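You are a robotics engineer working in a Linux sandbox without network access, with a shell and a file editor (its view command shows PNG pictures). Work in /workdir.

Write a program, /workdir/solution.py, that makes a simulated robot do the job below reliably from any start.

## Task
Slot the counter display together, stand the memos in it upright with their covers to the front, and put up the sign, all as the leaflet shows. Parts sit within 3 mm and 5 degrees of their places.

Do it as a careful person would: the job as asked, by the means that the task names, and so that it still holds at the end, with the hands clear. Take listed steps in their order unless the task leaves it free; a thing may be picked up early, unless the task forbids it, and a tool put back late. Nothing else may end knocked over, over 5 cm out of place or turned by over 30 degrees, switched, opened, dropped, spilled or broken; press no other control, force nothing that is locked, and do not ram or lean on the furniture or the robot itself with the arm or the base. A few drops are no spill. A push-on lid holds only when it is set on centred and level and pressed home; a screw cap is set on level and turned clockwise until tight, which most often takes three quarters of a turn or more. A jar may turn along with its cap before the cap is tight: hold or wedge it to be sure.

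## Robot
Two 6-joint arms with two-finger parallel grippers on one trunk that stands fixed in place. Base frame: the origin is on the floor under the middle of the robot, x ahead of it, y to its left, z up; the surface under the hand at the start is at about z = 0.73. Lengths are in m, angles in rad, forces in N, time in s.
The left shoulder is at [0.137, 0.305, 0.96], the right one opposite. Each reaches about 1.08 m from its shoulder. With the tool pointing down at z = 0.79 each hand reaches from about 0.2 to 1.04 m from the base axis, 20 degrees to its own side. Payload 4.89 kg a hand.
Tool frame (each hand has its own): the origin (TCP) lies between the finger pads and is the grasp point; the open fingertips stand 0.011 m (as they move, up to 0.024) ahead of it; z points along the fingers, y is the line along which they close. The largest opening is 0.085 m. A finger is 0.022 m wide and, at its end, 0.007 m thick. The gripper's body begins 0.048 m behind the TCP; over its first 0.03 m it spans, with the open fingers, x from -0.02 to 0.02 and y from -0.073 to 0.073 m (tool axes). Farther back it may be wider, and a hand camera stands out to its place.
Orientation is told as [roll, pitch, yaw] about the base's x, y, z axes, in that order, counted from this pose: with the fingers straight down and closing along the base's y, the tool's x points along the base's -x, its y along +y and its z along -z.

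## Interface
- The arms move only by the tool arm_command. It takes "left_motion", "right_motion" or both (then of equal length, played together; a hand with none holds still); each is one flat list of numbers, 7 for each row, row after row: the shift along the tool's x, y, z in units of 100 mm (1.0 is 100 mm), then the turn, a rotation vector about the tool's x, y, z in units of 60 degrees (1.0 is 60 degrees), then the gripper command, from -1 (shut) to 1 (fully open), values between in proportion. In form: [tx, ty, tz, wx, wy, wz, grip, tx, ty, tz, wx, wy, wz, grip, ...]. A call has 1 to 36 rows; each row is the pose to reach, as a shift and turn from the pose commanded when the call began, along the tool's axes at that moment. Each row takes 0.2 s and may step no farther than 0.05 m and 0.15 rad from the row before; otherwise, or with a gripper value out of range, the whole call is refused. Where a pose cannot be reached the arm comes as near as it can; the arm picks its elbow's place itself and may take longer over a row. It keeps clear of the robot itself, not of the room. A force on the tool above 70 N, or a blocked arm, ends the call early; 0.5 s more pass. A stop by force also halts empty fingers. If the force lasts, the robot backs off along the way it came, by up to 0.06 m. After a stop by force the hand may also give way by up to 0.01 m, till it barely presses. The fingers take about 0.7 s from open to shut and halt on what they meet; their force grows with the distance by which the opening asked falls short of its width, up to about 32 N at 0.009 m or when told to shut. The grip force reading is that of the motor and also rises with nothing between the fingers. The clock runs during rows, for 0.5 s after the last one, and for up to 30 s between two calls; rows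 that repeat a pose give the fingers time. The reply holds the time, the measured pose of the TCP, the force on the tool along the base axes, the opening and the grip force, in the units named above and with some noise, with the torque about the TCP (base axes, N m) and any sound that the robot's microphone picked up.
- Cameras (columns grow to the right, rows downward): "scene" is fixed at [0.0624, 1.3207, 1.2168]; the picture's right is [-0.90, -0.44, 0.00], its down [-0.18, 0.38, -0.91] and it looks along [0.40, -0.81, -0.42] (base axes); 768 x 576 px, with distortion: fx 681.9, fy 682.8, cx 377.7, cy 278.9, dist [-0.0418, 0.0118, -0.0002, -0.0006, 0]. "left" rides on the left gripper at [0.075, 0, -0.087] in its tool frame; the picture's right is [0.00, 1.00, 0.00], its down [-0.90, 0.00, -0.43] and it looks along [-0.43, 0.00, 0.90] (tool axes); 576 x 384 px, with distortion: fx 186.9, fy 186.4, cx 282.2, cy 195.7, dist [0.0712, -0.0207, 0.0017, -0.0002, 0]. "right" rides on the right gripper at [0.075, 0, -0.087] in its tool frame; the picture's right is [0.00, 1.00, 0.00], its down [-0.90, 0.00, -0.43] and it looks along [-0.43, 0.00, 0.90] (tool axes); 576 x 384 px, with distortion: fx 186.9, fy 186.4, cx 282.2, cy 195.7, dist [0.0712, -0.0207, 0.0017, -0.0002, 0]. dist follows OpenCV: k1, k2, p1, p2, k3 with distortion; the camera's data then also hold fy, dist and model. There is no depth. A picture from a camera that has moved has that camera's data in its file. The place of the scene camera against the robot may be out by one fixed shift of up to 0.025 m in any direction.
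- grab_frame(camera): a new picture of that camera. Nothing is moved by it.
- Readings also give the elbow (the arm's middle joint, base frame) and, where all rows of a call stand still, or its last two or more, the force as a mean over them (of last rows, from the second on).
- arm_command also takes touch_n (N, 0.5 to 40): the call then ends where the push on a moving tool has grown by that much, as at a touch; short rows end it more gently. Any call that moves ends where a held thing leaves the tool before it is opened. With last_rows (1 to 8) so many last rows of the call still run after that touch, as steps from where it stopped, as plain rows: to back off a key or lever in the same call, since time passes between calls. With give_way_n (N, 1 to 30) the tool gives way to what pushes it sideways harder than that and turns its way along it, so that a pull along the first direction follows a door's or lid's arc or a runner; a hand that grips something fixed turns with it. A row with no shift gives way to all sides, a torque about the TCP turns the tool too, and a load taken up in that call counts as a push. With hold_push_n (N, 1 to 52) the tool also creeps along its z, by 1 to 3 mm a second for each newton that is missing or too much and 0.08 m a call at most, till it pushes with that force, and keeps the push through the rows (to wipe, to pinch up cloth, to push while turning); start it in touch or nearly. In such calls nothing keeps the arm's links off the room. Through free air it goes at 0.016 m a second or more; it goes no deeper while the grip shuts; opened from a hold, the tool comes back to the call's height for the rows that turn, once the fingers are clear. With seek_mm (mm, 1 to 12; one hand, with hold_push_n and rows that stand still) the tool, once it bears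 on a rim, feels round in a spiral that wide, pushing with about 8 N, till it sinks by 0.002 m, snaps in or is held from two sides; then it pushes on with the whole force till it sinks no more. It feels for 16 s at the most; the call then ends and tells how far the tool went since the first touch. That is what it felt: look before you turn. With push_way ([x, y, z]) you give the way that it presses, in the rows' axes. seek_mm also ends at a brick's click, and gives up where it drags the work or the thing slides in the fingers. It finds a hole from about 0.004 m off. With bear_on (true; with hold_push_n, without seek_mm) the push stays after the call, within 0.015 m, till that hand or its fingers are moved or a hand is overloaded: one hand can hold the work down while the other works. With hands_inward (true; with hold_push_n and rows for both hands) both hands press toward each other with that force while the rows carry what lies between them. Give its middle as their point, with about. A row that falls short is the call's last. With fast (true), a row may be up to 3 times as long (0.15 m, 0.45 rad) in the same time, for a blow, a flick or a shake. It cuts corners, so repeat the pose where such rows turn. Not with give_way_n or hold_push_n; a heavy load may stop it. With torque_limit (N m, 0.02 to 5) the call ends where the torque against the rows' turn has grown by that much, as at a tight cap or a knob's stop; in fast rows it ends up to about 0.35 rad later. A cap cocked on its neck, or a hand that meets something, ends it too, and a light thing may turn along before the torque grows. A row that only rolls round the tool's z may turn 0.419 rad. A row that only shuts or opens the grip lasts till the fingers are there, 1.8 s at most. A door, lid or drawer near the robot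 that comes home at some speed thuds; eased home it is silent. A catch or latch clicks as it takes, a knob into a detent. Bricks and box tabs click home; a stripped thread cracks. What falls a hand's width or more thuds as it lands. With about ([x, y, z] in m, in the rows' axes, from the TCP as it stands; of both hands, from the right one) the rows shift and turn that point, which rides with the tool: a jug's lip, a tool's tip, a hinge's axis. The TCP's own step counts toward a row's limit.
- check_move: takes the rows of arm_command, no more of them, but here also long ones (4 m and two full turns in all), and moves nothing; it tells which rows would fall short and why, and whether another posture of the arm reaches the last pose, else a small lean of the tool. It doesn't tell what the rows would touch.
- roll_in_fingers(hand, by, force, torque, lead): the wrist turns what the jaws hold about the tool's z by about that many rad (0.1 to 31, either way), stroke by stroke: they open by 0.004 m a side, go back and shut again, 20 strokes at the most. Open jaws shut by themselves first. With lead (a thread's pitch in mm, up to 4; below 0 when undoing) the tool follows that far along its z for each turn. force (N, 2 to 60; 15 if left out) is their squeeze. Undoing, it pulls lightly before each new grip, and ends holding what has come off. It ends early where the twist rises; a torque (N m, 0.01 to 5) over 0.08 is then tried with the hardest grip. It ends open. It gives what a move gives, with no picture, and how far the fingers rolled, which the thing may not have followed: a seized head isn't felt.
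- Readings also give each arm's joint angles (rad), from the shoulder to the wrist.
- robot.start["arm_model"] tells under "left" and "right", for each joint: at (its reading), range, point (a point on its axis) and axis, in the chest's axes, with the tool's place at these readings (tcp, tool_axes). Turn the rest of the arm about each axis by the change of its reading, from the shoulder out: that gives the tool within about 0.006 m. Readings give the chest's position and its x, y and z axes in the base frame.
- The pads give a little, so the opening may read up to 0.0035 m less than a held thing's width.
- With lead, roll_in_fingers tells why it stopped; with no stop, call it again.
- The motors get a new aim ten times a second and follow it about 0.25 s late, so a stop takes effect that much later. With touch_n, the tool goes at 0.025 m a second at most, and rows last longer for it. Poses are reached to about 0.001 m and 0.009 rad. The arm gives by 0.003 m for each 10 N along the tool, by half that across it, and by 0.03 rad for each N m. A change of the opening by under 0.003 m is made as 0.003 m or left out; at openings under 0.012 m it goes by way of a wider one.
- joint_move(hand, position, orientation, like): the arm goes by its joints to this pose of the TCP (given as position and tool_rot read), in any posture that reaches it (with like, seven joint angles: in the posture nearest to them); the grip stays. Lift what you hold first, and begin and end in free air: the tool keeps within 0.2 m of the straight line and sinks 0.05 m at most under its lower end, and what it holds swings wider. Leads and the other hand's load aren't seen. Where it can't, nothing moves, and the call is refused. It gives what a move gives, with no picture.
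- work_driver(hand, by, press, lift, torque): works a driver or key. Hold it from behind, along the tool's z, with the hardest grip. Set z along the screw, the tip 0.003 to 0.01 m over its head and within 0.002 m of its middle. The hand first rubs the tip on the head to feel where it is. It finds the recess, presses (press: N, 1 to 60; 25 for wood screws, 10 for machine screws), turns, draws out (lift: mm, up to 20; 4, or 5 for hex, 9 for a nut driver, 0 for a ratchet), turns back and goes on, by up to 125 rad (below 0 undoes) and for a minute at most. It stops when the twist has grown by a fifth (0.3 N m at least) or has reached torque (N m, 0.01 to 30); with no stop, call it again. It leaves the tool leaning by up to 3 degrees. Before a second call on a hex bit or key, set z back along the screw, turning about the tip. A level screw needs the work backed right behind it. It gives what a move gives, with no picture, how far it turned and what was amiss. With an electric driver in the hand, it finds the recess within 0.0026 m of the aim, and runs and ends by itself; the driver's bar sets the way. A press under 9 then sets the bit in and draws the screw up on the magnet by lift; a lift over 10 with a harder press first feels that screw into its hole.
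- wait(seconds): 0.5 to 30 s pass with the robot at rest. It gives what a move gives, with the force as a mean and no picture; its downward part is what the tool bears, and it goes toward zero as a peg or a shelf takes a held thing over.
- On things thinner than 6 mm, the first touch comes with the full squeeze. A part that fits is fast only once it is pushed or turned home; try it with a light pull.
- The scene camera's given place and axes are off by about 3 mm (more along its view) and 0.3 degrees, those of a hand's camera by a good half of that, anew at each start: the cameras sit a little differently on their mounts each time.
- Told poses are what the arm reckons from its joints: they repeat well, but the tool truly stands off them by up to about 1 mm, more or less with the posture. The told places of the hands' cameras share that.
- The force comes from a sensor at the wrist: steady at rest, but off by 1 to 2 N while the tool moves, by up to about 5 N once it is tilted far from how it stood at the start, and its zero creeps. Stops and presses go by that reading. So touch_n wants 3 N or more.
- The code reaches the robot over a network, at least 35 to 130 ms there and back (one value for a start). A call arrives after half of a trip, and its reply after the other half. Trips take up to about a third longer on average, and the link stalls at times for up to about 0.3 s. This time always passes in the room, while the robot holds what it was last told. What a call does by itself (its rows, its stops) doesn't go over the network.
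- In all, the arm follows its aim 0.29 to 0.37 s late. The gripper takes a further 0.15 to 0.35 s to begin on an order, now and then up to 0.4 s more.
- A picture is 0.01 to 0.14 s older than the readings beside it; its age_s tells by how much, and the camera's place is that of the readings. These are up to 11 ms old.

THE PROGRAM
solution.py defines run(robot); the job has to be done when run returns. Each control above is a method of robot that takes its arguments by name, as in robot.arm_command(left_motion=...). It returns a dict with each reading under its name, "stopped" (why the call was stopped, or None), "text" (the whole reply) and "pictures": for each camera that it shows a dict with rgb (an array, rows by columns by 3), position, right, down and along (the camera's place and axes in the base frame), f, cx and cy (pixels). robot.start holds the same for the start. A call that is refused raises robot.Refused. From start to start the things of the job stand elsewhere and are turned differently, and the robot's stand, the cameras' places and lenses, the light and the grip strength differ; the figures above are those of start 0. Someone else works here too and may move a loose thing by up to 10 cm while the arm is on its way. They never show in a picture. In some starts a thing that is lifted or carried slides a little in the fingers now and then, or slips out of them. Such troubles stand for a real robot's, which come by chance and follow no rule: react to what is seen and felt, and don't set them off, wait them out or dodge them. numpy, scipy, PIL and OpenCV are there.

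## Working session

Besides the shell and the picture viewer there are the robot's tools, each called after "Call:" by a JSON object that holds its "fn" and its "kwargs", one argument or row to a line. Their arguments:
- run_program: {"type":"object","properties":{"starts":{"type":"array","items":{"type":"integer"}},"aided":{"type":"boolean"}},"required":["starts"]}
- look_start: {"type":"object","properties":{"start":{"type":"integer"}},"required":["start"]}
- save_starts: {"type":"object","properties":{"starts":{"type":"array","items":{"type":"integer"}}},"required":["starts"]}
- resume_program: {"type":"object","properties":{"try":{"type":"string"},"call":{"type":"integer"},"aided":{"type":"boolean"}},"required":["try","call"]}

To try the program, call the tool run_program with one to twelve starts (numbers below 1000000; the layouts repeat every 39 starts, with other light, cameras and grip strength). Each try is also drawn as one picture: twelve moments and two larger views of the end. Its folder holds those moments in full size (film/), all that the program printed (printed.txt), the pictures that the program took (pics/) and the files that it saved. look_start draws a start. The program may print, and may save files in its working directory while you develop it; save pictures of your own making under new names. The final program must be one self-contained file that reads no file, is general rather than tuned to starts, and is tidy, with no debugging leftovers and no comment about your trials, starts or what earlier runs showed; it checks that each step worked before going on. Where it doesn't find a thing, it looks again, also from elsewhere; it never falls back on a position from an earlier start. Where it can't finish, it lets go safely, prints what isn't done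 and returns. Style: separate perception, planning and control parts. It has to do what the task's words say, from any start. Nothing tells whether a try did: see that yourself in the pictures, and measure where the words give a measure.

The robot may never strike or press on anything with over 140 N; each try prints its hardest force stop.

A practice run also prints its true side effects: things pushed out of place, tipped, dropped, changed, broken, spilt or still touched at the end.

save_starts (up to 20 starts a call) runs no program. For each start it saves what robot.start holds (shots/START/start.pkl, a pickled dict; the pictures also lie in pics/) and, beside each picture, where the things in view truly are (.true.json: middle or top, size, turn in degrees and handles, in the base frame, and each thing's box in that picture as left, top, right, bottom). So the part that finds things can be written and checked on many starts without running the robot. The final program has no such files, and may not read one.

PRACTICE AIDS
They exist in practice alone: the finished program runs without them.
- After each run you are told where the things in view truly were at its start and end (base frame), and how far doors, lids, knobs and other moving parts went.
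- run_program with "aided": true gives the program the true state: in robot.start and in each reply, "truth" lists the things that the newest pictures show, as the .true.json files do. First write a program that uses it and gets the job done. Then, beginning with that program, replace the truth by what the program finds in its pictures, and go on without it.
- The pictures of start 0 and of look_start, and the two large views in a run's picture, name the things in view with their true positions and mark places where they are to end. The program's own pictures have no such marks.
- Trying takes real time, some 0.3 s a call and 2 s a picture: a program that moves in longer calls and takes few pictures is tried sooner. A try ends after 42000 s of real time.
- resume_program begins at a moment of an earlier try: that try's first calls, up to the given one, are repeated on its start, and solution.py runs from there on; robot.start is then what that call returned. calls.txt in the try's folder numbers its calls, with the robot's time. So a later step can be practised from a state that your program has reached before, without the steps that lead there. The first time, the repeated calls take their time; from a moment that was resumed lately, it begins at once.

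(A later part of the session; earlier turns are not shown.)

```bash
cd /workdir && cat src/f_planning.py
```

```text
# ======================================================================================
# Planning
# ======================================================================================

# How a kind of part is handled, in millimetres: the spots (x, top, thickness) where it may be held,
# how far the fingers reach down over it, their opening on the way in and on the way out, how far over
# its seat it may be let go, and the turns about the vertical with which it looks the same.
Handling = namedtuple("Handling", "spots overlaps approach release early turns")
RAIL_SPOTS = [(x, 40, 4) for x in (0, 11, -11, 22, -22, 66, -66, 77, -77, 88, -88, 99, -99, 110, -110)]
HANDLING = {
    BASE: Handling([(x, 72, 37) for x in (0, 15, -15)], (22,), 60, 60, 0, (0,)),
    UPRIGHT: Handling([(x, 106, 4) for x in (10, 19, 27)], (28, 20), 20, 16, 0, (0,)),
    NAME_RAIL: Handling(RAIL_SPOTS, (16, 12), 20, 14, 12, (0,)),
    RAIL: Handling(RAIL_SPOTS, (16, 12), 20, 14, 12, (0, np.pi)),
    MEMO: Handling([(x, 127, 8) for x in (0, 14, -12, 28, -22)], (22,), 24, 20, 0, (0,)),
    SIGN: Handling([(0, 122, 8), (22, 120, 2), (40, 120, 2)], (20, 14), 24, 20, 16, (0,)),
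}

# How a kind of part goes into its seat. Heights are in millimetres over the seat.
#   slack: how exactly it is aimed, along and through its face    push: the force that ends its way down
#   halts: the heights at which it is looked at again             steer: the errors that are put right from there on
#   lifts: how often it is eased up a little when it sticks       engaged: the height under which it may be let go
#   snug: whether it needs pressing home                          play, search: its play in the seat, and how far
#                                                                               round there it is looked for
Fit = namedtuple("Fit", "slack push halts steer lifts engaged snug play search")
UNSTEERED, ALONG_FACE = np.zeros(6), np.array([1, 0, 0, 0, 1, 0])
RAIL_FIT = Fit((0.5, 0.6), 9, (28, 14), UNSTEERED, 0, 37, True,
               spread(0.4, 0.4, 0.5, 1, 0.15, 0.1), spread(0, 0, 20, 0, 4, 0))
FITS = {
    UPRIGHT: Fit((0.7, 0.4), 13, (45, 22, 11), ALONG_FACE, 3, 4.5, True,
                 spread(0.4, 0.3, 0.5, 0.5, 0.3, 0.3), spread(6, 0, 12, 0, 7, 0)),
    NAME_RAIL: RAIL_FIT,
    RAIL: RAIL_FIT,
    MEMO: Fit((0.6, 0.9), 4, (28,), ALONG_FACE, 0, 2.5, False,
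              spread(1, 2, 0.5, 2, 0.3, 1), spread(0, 4, 12, 5, 5, 0)),
    SIGN: Fit((0.5, 0.5), 9, (26,), UNSTEERED, 0, 26, True,
              spread(0.4, 0.4, 1, 1, 1, 3), spread(0, 0, 20, 3, 3, 0)),
}

Pick = namedtuple("Pick", "hand part grasp")
Setting = namedtuple("Setting", "seat early")


def pointing(place, yaw=0.0, tilt=0.0):
    """A tool pose with the fingers down, then tilted forward, then turned about the vertical."""
    return standing(*place, yaw) @ pose(turn=(0, -tilt, 0)) @ pose(turn=FINGERS_DOWN)


def raised(T, *heights):
    """A pose, or each of several, at these heights over where it is."""
    return np.array([shifted(T, height * UP) for height in heights])


def backed(T, *distances):
    """A tool pose, or each of several, drawn back along its fingers by these distances."""
    return np.array([T @ pose((0, 0, -distance)) for distance in distances])


@lru_cache(maxsize=None)
def grasps(shape):
    """Ways to hold a part by its faces from above: their costs, and the tool's poses in the part's frame."""
    how, costs, poses = HANDLING[shape], [], []
    for (x, z, thickness), overlap, tilt, flip in itertools.product(how.spots, how.overlaps, range(-52, 53, 4), (0, np.pi)):
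        costs.append(abs(tilt) / 10 + abs(x - how.spots[0][0]) / 30 + (how.overlaps[0] - overlap) / 4)
        top = pointing((x * MM, TOP_STEP_Y * MM * (shape is BASE), z * MM), flip, tilt * DEG)
        poses.append(top @ pose((0, 0, (overlap - finger_tip(thickness * MM)) * MM)))
    return np.array(costs), np.array(poses)


class Step:
    """One step of the leaflet: a kind of part and its seat in the base's frame.

    Entry is the height over its seat at which the part first meets the display as it then stands.
    """

    def __init__(self, name, shape, colour, seat, entry, display):
        self.name, self.shape, self.colour = name, shape, colour
        self.seat, self.entry, self.display = seat, entry, display
        self.part, self.origin, self.home = None, None, seat
        self.stuck = self.done = False

    def way_in(self, height):
        """The part's pose at a height over its seat, in the seat's frame.

        An upright leans forward and slides down the back of its slot, so as to clear the low ledge in front.
        """
        if self.shape is not UPRIGHT:
            return pose(height * UP)
        heel = 36.5 * MM * X
        back = np.interp(height / MM, (0, 5, 40, 58), (0, 1, 1, -1)) * MM
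        lean = np.interp(height / MM, (0.5, 6), (0, -1.5)) * DEG
        return pose(heel + back * X + height * UP, lean * Y) @ pose(-heel)

    def release_heights(self, tools, obstacles, margin):
        """How far over these tool poses the part must be let go for the fingers to have room; else infinite."""
        how = HANDLING[self.shape]
        fingers = gripper_boxes(how.release * MM)
        clear, early = np.ones(len(tools), bool), np.full(len(tools), np.inf)
        for height in np.r_[np.linspace(self.entry + 0.012, 0.02, 4), np.arange(16, -1, -2) * MM]:
            clear[clear] = fingers.gaps_at(shifted(tools[clear], height * UP), obstacles, 2 * margin) > margin
            early[clear] = height
        return np.where(early <= how.early * MM, early, np.inf)

    @cached_property
    def grasps(self):
        """Those grasps, with their costs, that leave the hand room at the seat."""
        costs, holds = grasps(self.shape)
        costs = costs + self.release_heights(self.seat @ holds, self.display, 0.0012) / 0.006
        return costs[costs < np.inf], holds[costs < np.inf]


def leaflet_steps():
    """The leaflet's steps in their order."""
    rows = [(f"upright {k + 1}", UPRIGHT, None, (x, 0, 4), 90, 68) for k, x in enumerate(SLOTS_X)]
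    rows += [(f"rail {k}" if k else "name rail", RAIL if k else NAME_RAIL, None, (0, y, z), 0, 36)
             for k, (y, z) in enumerate(RAILS_YZ)]
    rows += [(f"{colour} memo of row {k + 1}", MEMO, colour, (x, y, z), 0, min(70, 112 - z))
             for k, (y, z) in enumerate(POCKETS_YZ) for x, colour in zip(POCKETS_X, COLUMNS)]
    rows += [("sign", SIGN, None, SIGN_XYZ, 0, 38)]
    steps, display = [], BASE.boxes
    for name, shape, colour, place, yaw, entry in rows:
        steps.append(Step(name, shape, colour, standing(*np.array(place) * MM, yaw * DEG), entry * MM, display))
        display = Boxes.join([display, shape.boxes.at(steps[-1].seat)])
    return steps


class Paths:
    """Reach, clearance and routes for the arms."""

    RESTS = {"left": (0.34, 0.58, 1.16), "right": (0.36, -0.56, 1.16)}
    ROOM = Boxes.drawn((0, 1600, -1200, 1400, 600, 1000 * TABLE_Z), (-300, 170, -500, 500, 0, 900))

    def __init__(self, scene, hands):
        self.scene, self.hands = scene, hands

    def other(self, hand):
        return self.hands[hand is self.hands[0]]

    def rest(self, hand):
        return pointing(self.RESTS[hand.side])

    def obstacles(self, hand, without=(), beside=None):
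        """What a hand must avoid while the other one is at a given pose, or else at rest."""
        other = self.other(hand)
        beside = self.rest(other) if beside is None else beside
        return Boxes.join([self.scene.obstacles(without), other.boxes(0.008, 0.008, beside)])

    @staticmethod
    def strain(hand, poses):
        """How awkward a way through poses (the first axis) is for an arm; infinite if it is out of reach."""
        q, limits = hand.arm.joints(poses), hand.arm.limits
        spare, elbow = np.minimum(q - limits[:, 0], limits[:, 1] - q).min((0, -1)), q[..., 2].min(0)
        lean = abs(hand.arm.lean(q)).max(0)
        possible = (spare > 0.06) & (elbow > 0.14) & (lean < 1.2) & (np.ptp(q[..., 5], axis=0) < 1)
        cost = 6 * ramp(elbow, 0.7, -0.3) + 8 * ramp(elbow, 0.28, 0.14) + 3 * ramp(spare, 0.3, 0.06) + ramp(lean, 0.8, 1.2)
        return np.where(possible, cost, np.inf)

    def is_clear(self, hand, poses, tool, obstacles, margin):
        return (tool.at(poses).gap(Boxes.join([obstacles, self.ROOM]), 2 * margin) > margin
                and hand.arm.links(hand.arm.joints(poses)).gap(obstacles, 0.02) > 0.008)

    def highest(self, hand, T, height):
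        """The pose raised by as much of the height as the arm can reach."""
        while height > 0 and self.strain(hand, raised(T, height)) > 8:
            height -= 0.004
        return shifted(T, max(height, 0) * UP)

    def ladder(self, hand, T, tool, obstacles):
        """Postures that rise from a pose through free room, drawing in where the arm is too short."""
        rungs = [T]
        while rungs[-1][2, 3] < 1.25:
            inward = unit((hand.arm.foot - rungs[-1][:3, 3]) * (1, 1, 0))
            steps = (shifted(rungs[-1], 0.012 * UP + pull * inward) for pull in np.arange(0, 0.04, 0.003))
            rung = next((T for T in steps if self.strain(hand, T[None]) < 11), None)
            if rung is None or not self.is_clear(hand, rung, tool, obstacles, 0.0003):
                break
            rungs.append(rung)
        return list(hand.arm.joints(np.array(rungs)))

    def route(self, hand, goal):
        """Joint postures that lead a hand, with its load, to a pose through free room; or None."""
        tool, obstacles = hand.tool(), self.obstacles(hand, [hand.load], self.other(hand).pose)
        up, down = self.ladder(hand, hand.aim, tool, obstacles), self.ladder(hand, goal, tool, obstacles)
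        overhead = Boxes.join([obstacles, self.ROOM.at(pose((0, 0, self.scene.skyline() - TABLE_Z - 0.015)))])
        middle = hand.arm.tool((up[0] + down[0]) / 2)[:3, 3] - hand.arm.foot
        inside = hand.arm.foot + 0.5 * unit(middle * (1, 1, 0)) + (1.2 - hand.arm.foot[2]) * UP
        detour = hand.arm.joints(pointing(inside))

        def is_free(postures, boxes, margin):
            ways = [np.linspace(a, b, int(abs(b - a) @ (1.0, 0.9, 0.5, 0.3, 0.3, 0.15) / 0.015) + 2)
                    for a, b in zip(postures, postures[1:])]
            poses = hand.arm.tool(np.concatenate(ways))
            return (tool.at(poses).gap(Boxes.join([boxes, self.ROOM]), 2 * margin) > margin
                    and self.is_clear(hand, poses, tool, obstacles, 0.001))

        for boxes, margin in ((overhead, 0.03), (obstacles, 0.03), (obstacles, 0.012), (obstacles, 0.004)):
            free = [[k for k, q in enumerate(rungs) if is_free([q, q], boxes, margin)] for rungs in (up, down)]
            pairs = sorted(itertools.product(*(sorted(set(ks[::4] + ks[-1:])) for ks in free)), key=sum)
            for by_detour, (i, j) in itertools.product((False, True), pairs):
                between = [np.r_[detour[:5], q[5]] for q in (up[i], down[j])] if by_detour else []
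                if is_free([up[i], *between, down[j]], boxes, margin):
                    return up[1:i + 1] + between + down[j::-1]
        return None

    def viewpoints(self, hand, points, distances, worth, obstacles):
        """Costs and tool poses, best first, from which a hand's camera frames the points.

        Worth tells, from 0 to 1, how good a place for the camera is.
        """
        middle = (points.min(0) + points.max(0)) / 2
        cameras = np.concatenate([pose(middle) @ OUTLOOKS @ pose((0, 0, -distance)) for distance in distances])
        tools, eyes = cameras @ pose(-CAMERA_PLACE), cameras[:, 0, :3, 3]
        x, y, z = np.moveaxis((points - eyes[:, None])[:, None] @ cameras[..., :3, :3], -1, 0)
        framed = ((abs(y) < 1.1 * z) & (-0.55 * z < x) & (x < 0.33 * z)).mean(-1)
        costs = self.strain(hand, tools[None]) + 10 * (1 - framed) + 0.2 * abs(hand.arm.joints(tools) - hand.joints)[..., 5]
        known = self.scene.footprint([*self.RESTS.values(), *(each.arm.foot for each in self.hands)])
        for k, wrist in enumerate((cameras[:, 0] @ (0, 0, -0.15, 1))[:, :2].tolist()):
            usable = (costs[k] < 14).any() and cv2.pointPolygonTest(known, wrist, True) > -0.06
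            costs[k] += -4 * np.log(worth(eyes[k]) + 0.01) if usable else np.inf
        costs, tools = np.nan_to_num(costs, nan=np.inf).ravel(), tools.reshape(-1, 4, 4)
        for k in np.argsort(costs)[:min(400, (costs < 22).sum())]:
            if self.is_clear(hand, tools[k], hand.tool(), obstacles, 0.03):
                yield costs[k], tools[k]

    def overview(self, points, toward, distance):
        """A hand and a tool pose whose camera sees the points from about the given direction; or None."""
        middle, options = (points.min(0) + points.max(0)) / 2, []
        for hand in [hand for hand in self.hands if hand.load] or self.hands:
            found = self.viewpoints(hand, points, (distance,), lambda eye: (0.5 + unit(eye - middle) @ unit(toward) / 2) ** 6,
                                    self.obstacles(hand, [hand.load]))
            options += [(cost + (hand.duty is RESTING), hand, T) for cost, T in itertools.islice(found, 1)]
        return min(options, key=lambda option: option[0])[1:] if options else None

    def watch_route(self, worker, part, poses, tools):
        """A route for the other hand to a good view of a part's face, while part and worker go through poses."""
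        helper, things = self.other(worker), self.scene.obstacles([part])
        outline = part.shape.edges[::len(part.shape.edges) // 30, 0]
        stages = [(carry(T, outline), Boxes.join([things, worker.boxes(0.001, 0.005, tool)])) for T, tool in zip(poses, tools)]

        def worth(eye):
            sight = eye - stages[-1][0].mean(0)
            seen = np.mean([~hiding.hide(eye, points + 0.003 * unit(sight)) for points, hiding in stages])
            return seen * abs(unit(sight) @ poses[0][:3, 1]) * 0.2 / norm(sight)

        found = self.viewpoints(helper, np.concatenate([points for points, _ in stages]), (0.2, 0.26, 0.34), worth,
                                Boxes.join([self.scene.obstacles(), worker.boxes(0.025, 0.03, tools)]))
        routes = (self.route(helper, T) for _, T in itertools.islice(found, 6))
        return next((route for route in routes if route), None)


class Planner(Paths):
    """Chooses where the base stands, and which hand holds which part in what way."""

    HANDOVER = 9.0
    HOPELESS = 40.0
    LIFT = 0.036

    def seat_strain(self, hand, step, base_poses, holds):
        return self.strain(hand, raised(base_poses @ step.seat @ holds, 0, step.entry + 0.008))

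    def can_take(self, pick):
        way_in = raised(pick.part.pose @ pick.grasp, 0, 0.5 * self.LIFT, self.LIFT)
        fingers = gripper_boxes(HANDLING[pick.part.shape].approach * MM)
        return self.is_clear(pick.hand, way_in, fingers, self.obstacles(pick.hand, [pick.part]), 0.0015)

    def setting(self, pick, step, margin=0.0003):
        """How a part that is held like this goes to the step's seat; None if it cannot."""
        base, options = self.scene.stands[BASE].pose, []
        for turn in HANDLING[step.shape].turns:
            seat = step.seat @ standing(0, 0, 0, turn)
            home, obstacles = base @ seat @ pick.grasp, self.obstacles(pick.hand, [pick.part])
            early = step.release_heights(home[None], obstacles, margin)[0]
            way = raised(home, min(early, step.entry), step.entry + 0.008)
            cost = self.strain(pick.hand, way) + early / 0.006
            if cost < np.inf and self.is_clear(pick.hand, way, gripper_boxes(0.008), obstacles, margin):
                options.append((cost, Setting(seat, early)))
        return min(options, key=lambda option: option[0])[1] if options else None

    def fetch(self, step, parts):
        """The best way to take one of these parts so that it gets to the step's seat; or None."""
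        base, options = self.scene.stands[BASE].pose, []
        for part, hand in itertools.product(parts, self.hands):
            habit = 1.5 * (hand.duty is not WORKING) - abs(part.seat[1, 3]) / 0.05
            costs, holds = step.grasps
            costs = costs + self.seat_strain(hand, step, base, holds)
            ways = [(costs, standing(0, 0, 0, turn) @ holds, True) for turn in HANDLING[step.shape].turns]
            costs, holds = grasps(step.shape)
            for costs, holds, direct in ways + [(costs + self.HANDOVER, holds, False)]:
                costs = costs + habit + self.strain(hand, raised(part.pose @ holds, 0, self.LIFT))
                options += [(costs[k], Pick(hand, part, holds[k]), direct) for k in np.nonzero(costs < np.inf)[0]]
        meetings = 0
        for _, pick, direct in sorted(options, key=lambda option: option[0]):
            if (direct or meetings < 12) and self.can_take(pick):
                meetings += not direct
                if self.setting(pick, step, 0.0012) if direct else self.meeting(pick, step):
                    return pick
        return None

    def pressing(self, part, x, depth):
        """A hand and a tool pose with the shut fingertips across a part's top, near a spot along it, to go so deep."""
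        tips, options = gripper_boxes(0), []
        ways = list(itertools.product(HANDLING[part.shape].spots, range(-48, 49, 8), (-30, 0, 30, 150, 180, 210)))
        tools = np.array([part.pose @ pointing((spot * MM, 0, top * MM), yaw * DEG, tilt * DEG)
                          @ pose((-11 * MM * np.sign(tilt), 0, -finger_tip(0) * MM)) for (spot, top, _), tilt, yaw in ways])
        costs = np.array([abs(spot - x / MM) / 20 + abs(tilt) / 12 + 2 * (yaw % 180 == 0) for (spot, _, _), tilt, yaw in ways])
        for hand in self.hands:
            effort = costs + self.strain(hand, raised(tools, -depth, 0.02)) + 3 * (hand.duty is not WORKING)
            effort += 0.3 * abs(hand.arm.joints(tools) - hand.joints)[:, 5]
            options += [(effort[k], hand, tools[k]) for k in np.nonzero(effort < np.inf)[0]]
        for _, hand, tool in sorted(options, key=lambda option: option[0]):
            beside = self.other(hand).pose if hand.duty is WORKING else None
            if self.is_clear(hand, raised(tool, -depth, 0, 0.02), tips, self.obstacles(hand, [part], beside), 0.0015):
                return hand, tool
        return None

    def meeting(self, pick, step):
        """Where a hand holds out its part, and how the other one takes it for the step's seat; or None."""
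        giver, taker, shape = pick.hand, self.other(pick.hand), pick.part.shape
        fingers = gripper_boxes(HANDLING[shape].approach * MM)
        costs, holds = step.grasps
        costs = np.tile(costs + self.seat_strain(taker, step, self.scene.stands[BASE].pose, holds), len(HANDLING[shape].turns))
        holds = np.concatenate([standing(0, 0, 0, turn) @ holds for turn in HANDLING[shape].turns])
        gaps = fingers.gaps_at(backed(holds, 0, 0.025, 0.05), fingers.at(backed(pick.grasp, 0, 0.025, 0.05)))
        costs = np.where(gaps.reshape(3, -1).min(0) > 0.024, costs, np.inf)
        places = itertools.product((0.55, 0.65, 0.75), np.arange(-0.2, 0.31, 0.1), (1.0, 1.06))
        middle = pose(-shape.boxes.corners().mean(0))
        poses = np.array([pose(place, turn) @ middle for place in places for turn in HELD_OUT])
        effort = self.strain(giver, backed(poses @ pick.grasp, 0, 0.05)) + 2 * (1 - poses[:, 2, 2])
        things = self.scene.obstacles([pick.part])
        for k in np.argsort(costs)[:min(8, (costs < np.inf).sum())]:
            taking = Pick(taker, pick.part, holds[k])
            if not self.setting(taking, step, 0.0012):
                continue
            total = effort + self.strain(taker, backed(poses @ holds[k], 0, 0.05))
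            total += norm(poses[:, :2, 3] - self.scene.stands[BASE].pose[:2, 3], axis=1) / 0.2
            for T in poses[np.argsort(total)[:min(60, (total < np.inf).sum())]]:
                giving = backed(T @ pick.grasp, 0, 0.05)
                beside = Boxes.join([things, giver.arm.links(giver.arm.joints(giving)).grown(0.03)])
                if (self.is_clear(giver, giving, Boxes.join([fingers, shape.boxes.at(inv(pick.grasp))]), things, 0.04)
                        and self.is_clear(taker, backed(T @ holds[k], 0, 0.05), fingers, beside, 0.01)):
                    return giving[0], taking
        return None

    def effort(self, steps, base_poses):
        """How hard the steps would be with the base at each of these poses."""
        parts, squares = self.scene.unused(), 0
        for step in steps:
            part = next((p for p in parts if (p.shape, p.colour) == (step.shape, step.colour)), None)
            parts = [p for p in parts if p is not part]
            least = np.full(len(base_poses), self.HOPELESS if part else 0.0)
            for hand in self.hands if part else ():
                costs, holds = step.grasps
                takes = [self.strain(hand, raised(part.pose @ standing(0, 0, 0, turn) @ holds, 0, self.LIFT))
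                         for turn in HANDLING[step.shape].turns]
                costs = costs + np.minimum(np.min(takes, 0), self.HANDOVER)
                some = np.argsort(costs)[np.unique(np.geomspace(1, len(costs), 150).astype(int)) - 1]
                seating = self.seat_strain(hand, step, base_poses[:, None], holds[some])
                least = np.minimum(least, (costs[some] + seating).min(1))
            squares = squares + least ** 2
        return np.sqrt(squares)

    def base_move(self, steps):
        """A grasp of the base and a pose near by where the steps are easier to reach; None if it stands well."""
        base, random = self.scene.stands[BASE], np.random.default_rng(0)
        group = self.scene.group(base)
        bulk = Boxes.join(b.boxes for b in group).at(inv(base.pose))
        others, table = self.scene.obstacles(group), self.scene.footprint()
        room = bulk.at(base.pose).gap(others) - 0.001

        def along(moves, share):
            return np.array([base.pose @ standing(x, y, 0, yaw) for x, y, yaw in share * moves]).reshape(-1, 4, 4)

        def rated(moves):
            for share, margin in ((1, 0.016), (0.5, 0.008), (0.25, 0.008), (0.75, 0.008)):
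                moves = moves[bulk.gaps_at(along(moves, share), others, 0.02) > min(margin, room)]
            corners = [BASE.boxes.at(T).corners()[:8, :2].tolist() for T in along(moves, 1)]
            moves = moves[[all(cv2.pointPolygonTest(table, p, True) > -0.002 for p in ps) for ps in corners]][:150]
            size = np.maximum(norm(moves[:, :2], axis=1) / 0.045, abs(moves[:, 2]) / (25 * DEG))
            return list(zip(self.effort(steps, along(moves, 1)) + 2.5 + size + 4 * (size > 1), map(tuple, moves)))

        as_it_is = self.effort(steps, base.pose[None])[0]
        if as_it_is < 9:
            return None
        scale, best = np.array([0.06, 0.06, 25 * DEG]), [(as_it_is, (0, 0, 0))]
        for shrink in (1, 0.5, 0.25, 0.12):
            seeds = np.array([move for _, move in best[:6]])
            best = sorted(best + rated(random.choice(seeds, 1500) + shrink * scale * random.normal(size=(1500, 3))))
        costs, holds = grasps(BASE)
        note('base move', as_it_is, best[0][0], np.array(best[0][1]) / [MM, MM, DEG])
        for effort, move in best[:40]:
            if effort >= as_it_is:
                break
            way = np.concatenate([along(np.array([move]), share) for share in (0, 0.33, 0.67, 1)])
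            tools = np.concatenate([way, raised(way[[0, -1]], self.LIFT)[0]])[:, None] @ holds
            options = [(cost, hand, k) for hand in self.hands
                       for k, cost in enumerate(costs + self.strain(hand, tools)) if cost < 12]
            for _, hand, k in sorted(options, key=lambda option: option[0]):
                pick, fingers = Pick(hand, base, holds[k]), gripper_boxes(HANDLING[BASE].approach * MM)
                if self.can_take(pick) and self.is_clear(hand, tools[:, k], fingers, self.obstacles(hand, group), 0.004):
                    return pick, way[-1]
        return None


HELD_OUT = [Rotation.from_euler("xyz", angles, degrees=True).as_matrix()
            for angles in itertools.product((0, -45, 45), (0, -25, 25, -50, 50), range(0, 360, 20))]


OUTLOOKS = np.array([[pointing((0, 0, 0), yaw * DEG, tilt * DEG) @ pose(turn=roll * DEG * Z) for roll in range(0, 360, 30)]
                     for tilt, every in ((0, 360), (15, 30), (30, 20), (45, 15), (60, 15), (72, 15))
                     for yaw in range(0, 360, every)])
```

```bash
cd /workdir && cat src/g_control.py src/e_scene.py
```

```text
# ======================================================================================
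# Control
# ======================================================================================

ROW_SHIFT, ROW_TURN, MOST_ROWS = 0.04, 0.13, 36
THINNEST = 0.0008
RESTING, WORKING, WATCHING = "resting", "working", "watching"


class Trouble(Exception):
    """A move or a check did not go as planned."""


class Hand:
    """One arm: where it is told to be, where it reads itself to be, and what it holds."""

    def __init__(self, side, start):
        self.side = side
        self.arm = Arm(start["arm_model"][side], np.array(start["chest position"]))
        self.mount = Mount(spread(1.3, 1.3, 2.5, 0.18, 0.18, 0.18))
        self.frame = Body(None, np.eye(4))
        self.load, self.duty = None, RESTING
        self.read(start)
        self.aim, self.asked = self.pose, self.opening

    @property
    def pose(self):
        return self.frame.local

    @property
    def joints(self):
        return self.arm.joints(self.pose)

    def read(self, reply):
        turn = Rotation.from_euler("xyz", reply[self.side + "_tool_rot"]).as_matrix() @ FINGERS_DOWN
        self.frame.local = pose(reply[self.side + "_position"], turn)
        self.opening = float(np.clip(reply[self.side + "_grip_width"], 0, WIDEST))
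        self.force = np.array(reply[self.side + "_force"])

    def tool(self, loaded=True):
        """The gripper, with what it holds, in the tool frame."""
        load = [self.load.shape.boxes.at(self.load.local)] if loaded and self.load else []
        return Boxes.join([gripper_boxes(max(self.opening, self.asked)), *load])

    def pick(self):
        """How the hand holds its load."""
        return Pick(self, self.load, inv(self.load.local))

    def boxes(self, round_gripper, round_arm, at=None):
        """The gripper and the arm with these margins, where they are or at one or several tool poses."""
        at = self.pose if at is None else at
        return Boxes.join([gripper_boxes(self.opening).grown(round_gripper).at(at),
                           self.arm.links(self.arm.joints(at)).grown(round_arm)])


class Rig:
    """The robot's controls: rows of poses, the grip and the cameras."""

    def __init__(self, robot):
        self.robot = robot
        self.hands = [Hand(side, robot.start) for side in ("left", "right")]
        self.scene_mount = Mount(spread(15, 15, 15, 0.4, 0.4, 0.4))
        self.calibrated = False
        self.dither = np.random.default_rng(0)

    def other(self, hand):
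        return self.hands[hand is self.hands[0]]

    def view(self, hand, picture, firm=False):
        """A picture from a hand's camera, or with no hand from the scene camera."""
        mount = hand.mount if hand else self.scene_mount
        if self.calibrated:
            play = spread(0.5, 0.3, 0.3, 0.04, 0.04, 0.04) if firm else spread(1.3, 1.3, 1.3, *[0.1 if hand else 0.03] * 3)
            mount = Mount(play, mount.local, firm)
        boxes = [gripper_boxes(h.opening, with_camera=False).at(h.pose).grown(0.0007) if h is hand
                 else h.boxes(0.0015, 0.006) for h in self.hands]
        return View(picture, mount, Boxes.join(boxes))

    def look(self, hand=None, firm=False):
        camera = hand.side if hand else "scene"
        return self.view(hand, self.robot.grab_frame(camera=camera)["pictures"][camera], firm)

    def follow(self, hand, poses, opening=None, **options):
        """Lead the tool through the poses, one row each. Returns why it was stopped, if it was."""
        hand.asked = hand.asked if opening is None else opening
        grip = float(np.clip(2 * hand.asked / WIDEST - 1, -1, 1))
        for first in range(0, len(poses), MOST_ROWS):
            batch = poses[first:first + MOST_ROWS]
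            steps = [twist(inv(hand.aim) @ T) for T in batch]
            rows = [float(v) for s in steps for v in (*s[:3] / 0.1, *s[3:] / (60 * DEG), grip)]
            reply = self.robot.arm_command(**{hand.side + "_motion": rows}, **options)
            for each in self.hands:
                each.read(reply)
            miss = twist(inv(hand.pose) @ batch[-1])
            astray = reply["stopped"] or norm(miss[:3]) > 0.004 or norm(miss[3:]) > 0.03
            hand.aim = hand.pose if astray else batch[-1]
            for each in self.hands:
                if each.load and each.opening < THINNEST:
                    raise Trouble(f"the {each.load.shape.name} has left the fingers")
            if reply["stopped"]:
                note('stopped', reply["stopped"], hand.force)
                return reply["stopped"]
        return None

    def go(self, hand, goal, step=ROW_SHIFT, **options):
        """Move the tool straight to a pose."""
        return self.follow(hand, line(hand.aim, goal, step, ROW_TURN), **options)

    def swing(self, hand, postures, **options):
        """Move the arm through joint postures."""
        poses = []
        for a, b in zip([hand.arm.joints(hand.aim)] + postures, postures):
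            fine = hand.arm.tool(np.linspace(a, b, 41))
            steps = np.array([twist(D) for D in inv(fine[:-1]) @ fine[1:]])
            rows = 40 * max(norm(steps[:, :3], axis=1).max() / ROW_SHIFT, norm(steps[:, 3:], axis=1).max() / ROW_TURN)
            poses += list(hand.arm.tool(np.linspace(a, b, int(rows) + 2)[1:]))
        return self.follow(hand, poses, **options)

    def grip(self, hand, opening):
        """Open or shut the fingers where the hand is."""
        self.follow(hand, [hand.aim] * 4, opening)

    def settle(self, hand, goal, misfit, tries=8):
        """Bring the tool so near a pose that the misfit of its reading is under 1.

        The arm comes to rest on a coarse grid of poses, so the aim is varied a little from try to try.
        """
        self.go(hand, goal, 0.02)
        bias = np.zeros(6)
        for k in range(tries):
            if misfit(hand.pose) < 1 + 0.15 * k:
                break
            bias += 0.5 * twist(inv(hand.pose) @ goal)
            self.go(hand, goal @ untwist(bias + self.dither.uniform(-1, 1, 6) * spread(0.7, 0.3, 0, 0.15, 0.1, 0.1)))
        note('settle', k, misfit(hand.pose))

    def lower(self, hand, depth, touch):
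        """Let the tool slowly straight down until it meets something. Returns whether it did."""
        return bool(self.go(hand, shifted(hand.aim, -depth * UP), 0.0015, touch_n=touch))
class Scene:
    """What is known of the things on the table, and the ways to bring that up to date from pictures."""

    ON_TABLE = spread(3, 3, 0, 0, 0, 1)
    AREA = (0.05, -0.7), (1.35, 1.2)
    STANDS = (RAIL_RACK, LONG_RACK, SHORT_RACK, UPRIGHT_RACK, BASE, LEAFLET)

    def __init__(self):
        self.bodies = []
        self.stands = {}
        self.fitter = Fitter(self.bodies)
        self.least_share = {shape: 0.18 if shape is LEAFLET else 0.3 for shape in self.STANDS}
        self.good_share = dict.fromkeys(self.STANDS, 0.42)

    def group(self, root):
        """A stand, followed by what it carries."""
        return [root] + [b for b in self.bodies if root in b.lineage()[1:]]

    def borne_out(self, views, root):
        """How well the views show a stand with what it carries, leaving out the white rails, which glare hides."""
        return self.fitter.match(views, [b for b in self.group(root) if b.shape is not RAIL])

    def obstacles(self, without=()):
        return Boxes.join(b.boxes for b in self.bodies if b not in without)

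    def unused(self):
        """The parts that are not yet in the display."""
        return [b for b in self.bodies if b not in self.stands.values() and b.parent is not self.stands[BASE]]

    def skyline(self):
        """The height of the tallest thing of the kit that stands on the table."""
        stands = [root for root in self.stands.values() if root.shape is not LEAFLET]
        return max([b.boxes.corners()[:, 2].max() for root in stands for b in self.group(root)], default=TABLE_Z)

    def footprint(self, further=()):
        """The outline round all stands, inside which there is sure to be table, and round further points."""
        corners = np.concatenate([np.reshape(further, (-1, 3))] + [root.boxes.corners() for root in self.stands.values()])
        return cv2.convexHull(corners[:, :2].astype(np.float32))

    def discover(self, views):
        """Look for the stands that are still missing: the racks, the base and the leaflet."""
        survey = Survey(views, *self.AREA)
        for shape in self.STANDS:
            if shape not in self.stands:
                root = Body(shape, np.eye(4))
                members = [root] + [Body(part, seat, root, RACK_PLAY[part]) for part, seat in RACK_SEATS.get(shape, [])]
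                if self.place(members, survey):
                    self.stands[shape] = root
                    self.bodies += members
        return len(self.stands) == len(self.STANDS)

    def find_again(self, views, root):
        """Look for a stand round the place where it was last seen."""
        middle, yaws = root.pose[:2, 3], heading(root.pose) + np.arange(-60, 61, 3) * DEG
        return self.place(self.group(root), Survey(views, middle - 0.34, middle + 0.34), yaws)

    def place(self, members, survey, yaws=np.arange(0, 360, 4) * DEG):
        """Put a stand, with what it carries, where the survey's pictures show it best."""
        root, others = members[0], self.obstacles(members)
        layout = [(b.shape, inv(root.pose) @ b.pose) for b in members]
        scored = []
        before = root.local
        for colours, root.local in survey.places(layout, 14, yaws):
            if len(scored) < 6 and root.boxes.gap(others) > -0.012:
                views = nearest_views(survey.views, root, 4)
                self.fitter.search(views, members, root, spread(12, 12, 0, 0, 0, 4), tries=1500)
                self.fitter.refine(views, members, {root: self.ON_TABLE}, widths=(1.5, 1.0))
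                scored.append((self.fitter.match(views, members).share + 0.5 * colours, colours, root.local))
        note('place', root.shape.name, *['%.2f/%.2f(%d,%d,%d)' % (s - c / 2, c, *(twist(T)[[0, 1, 5]] / [MM, MM, DEG])) for s, c, T in scored])
        score, _, best = max(scored, key=lambda entry: entry[0], default=(0, 0, before))
        root.local = best if score > 0.6 else before
        return score > 0.6

    def fit(self, views, bodies, widths=(1.5, 1.0, 0.7, 0.7)):
        """Refine the bodies, and the cameras' mounts with them, each within its play."""
        movers = list(bodies) + [view.mount for view in views]
        plays = {m: self.ON_TABLE if m.play is None else m.play for m in movers}
        return self.fitter.refine(views, bodies, plays, {m: m.seat for m in movers if m.play is not None}, widths)

    def fit_all(self, views):
        """Refine everything at once, with the cameras' mounts taken anew."""
        for view in views:
            view.mount.local = view.mount.seat
        self.fit(views, self.bodies, (2.5, 2.0, 1.5))
        self.fit(views, self.bodies)

    def track(self, views, root, span=spread(10, 6, 0, 0, 0, 1.5)):
        """Bring a stand and what it carries up to date. False if the views do not show it where it was."""
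        group = self.group(root)
        before = {mover: mover.local for mover in group + [view.mount for view in views]}
        leading = [view for view in views if view.mount.firm] or views
        self.fitter.search(leading, group, root, span, tries=2500)
        for view in views:
            if view not in leading:
                self.fitter.search([view], group, view.mount, spread(3, 3, 3), tries=500)
        self.fit(views, group, (2.0, 1.5, 1.0, 0.7))
        match = self.borne_out(views, root)
        note('track', root.shape.name, *match, mm(inv(before[root]) @ root.local)[[0, 1, 5]], *[x for v in views[:3] for x in ('|', *self.fitter.match([v], group), mm(inv(v.mount.seat) @ v.mount.local)[:3].round(1))])
        if match.share < self.good_share[root.shape]:
            note('lost', root.shape.name, *match)
            for mover, local in before.items():
                mover.local = local
        return match.share >= self.good_share[root.shape]

    def locate(self, views, part, span, pivot=np.eye(4), others=()):
        """Find a part within a span of where it is thought to be, or of one of the other poses given.

        It is moved far only if that fits better. Returns the share of its edges that are borne out.
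        """
        start, found = part.local, []
        for k, part.local in enumerate((start, start, *others)):
            if k:
                self.fitter.search(views, [part], part, span, pivot)
            self.fitter.refine(views, [part], {part: part.play})
            found.append((self.fitter.match(views, [part]).share - 0.04 * min(k, 2), part.local))
        share, part.local = max(found, key=lambda entry: entry[0])
        note('locate', part.shape.name, *[s for s, T in found], mm(inv(start) @ part.local), *['%.2f/%d' % self.fitter.match([v], [part]) for v in views])
        return share

    def out_of_place(self, views):
        """The stands, with their shares of edges borne out, that the views should show well but do not."""
        matches = {root: self.borne_out(views, root) for root in self.stands.values()}
        note('stands', *['%.2f/%d' % m for m in matches.values()])
        return [(root, share) for root, (share, count) in matches.items()
                if count > 100 and share < self.least_share[root.shape]]

    def align_camera(self, view):
        """Find how the scene camera truly stands, from the things whose places are known."""
        self.fitter.search([view], self.bodies, view.mount, spread(30, 30, 30))
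        self.fitter.refine([view], self.bodies, {view.mount: view.mount.play}, widths=(2, 1.5, 1, 0.7, 0.7))
        note('scene camera', mm(view.mount.local), *self.fitter.match([view], self.bodies))

    def face_hues(self, views, body, xs, side, zs):
        """For each view that faces it, a patch of one face of a part (x by z), not a number where hidden."""
        depth = side * (body.shape.boxes.halves[0, 1] / MM + 0.2)
        points = carry(body.pose, np.array(list(itertools.product(xs, [depth], zs))) * MM)
        for view in views:
            if side * body.pose[:3, 1] @ unit(view.pose[:3, 3] - points.mean(0)) > 0.15:
                hues = view.sample(view.hues, view.project(points))
                hues[~view.sees(points, self.obstacles([body]).grown(0.002))] = np.nan
                yield hues.reshape(len(xs), len(zs), 3)

    def read_memos(self, views):
        """Give each memo its colour, and turn it so that its spiral is where the pictures show one."""
        memos = [b for b in self.bodies if b.shape is MEMO]
        angles = []
        for memo in memos:
            patches = [p.reshape(-1, 3) for side in (-1, 1)
                       for p in self.face_hues(views, memo, range(-24, 25, 6), side, range(84, 123, 4))]
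            _, red, yellow = np.nanmedian(np.concatenate(patches + [np.full((1, 3), 0.0)]), 0)
            angles.append(wrap(np.arctan2(yellow, red) - 70 * DEG))
            ripples = [[], []]
            for end, side in itertools.product((0, 1), (-1, 1)):
                xs = np.arange(33, 41.) * (2 * end - 1)
                for patch in self.face_hues(views, memo, xs, side, np.arange(60, 121.)):
                    ripples[end] += [abs(patch[:, 3:, 0] - patch[:, :-3, 0]).ravel()]
            left, right = (np.nanmean(np.concatenate(r + [np.zeros(1)])) for r in ripples)
            note('memo', angles[-1] / DEG + 70, np.hypot(red, yellow), left, right)
            memo.seat = memo.local = memo.seat @ standing(0, 0, 0, np.pi * (right > left))
        for shape in (LONG_RACK, SHORT_RACK):
            self.track(nearest_views(views, self.stands[shape], 4), self.stands[shape], spread(7, 2, 0, 0, 0, 1))
        for rank, k in enumerate(np.argsort(angles)):
            memos[k].colour = ("purple", "orange", "teal")[rank * 3 // len(memos)]

    def read_name_rail(self, views):
        """Turn the name rail so that its front is the face with the lettering."""
        rail = next(b for b in self.bodies if b.shape is NAME_RAIL)
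        lettering = []
        for side in (-1, 1):
            patches = list(self.face_hues(views, rail, range(-38, 39, 2), side, range(16, 34, 2)))
            lettering.append(max([np.nanstd(p[..., 0]) for p in patches if np.isfinite(p).mean() > 0.5], default=np.nan))
        note('lettering', *lettering)
        if lettering[1] > max(0.15, 2 * np.nan_to_num(lettering[0])):
            rail.seat = rail.local = rail.seat @ standing(0, 0, 0, np.pi)


def nearest_views(views, body, count):
    """The views that show a body largest."""
    points = body.boxes.corners()

    def size(view):
        return view.sees(points, Boxes()).mean() * view.focal[0] / norm(view.pose[:3, 3] - points.mean(0))

    return sorted(views, key=size, reverse=True)[:count]
```

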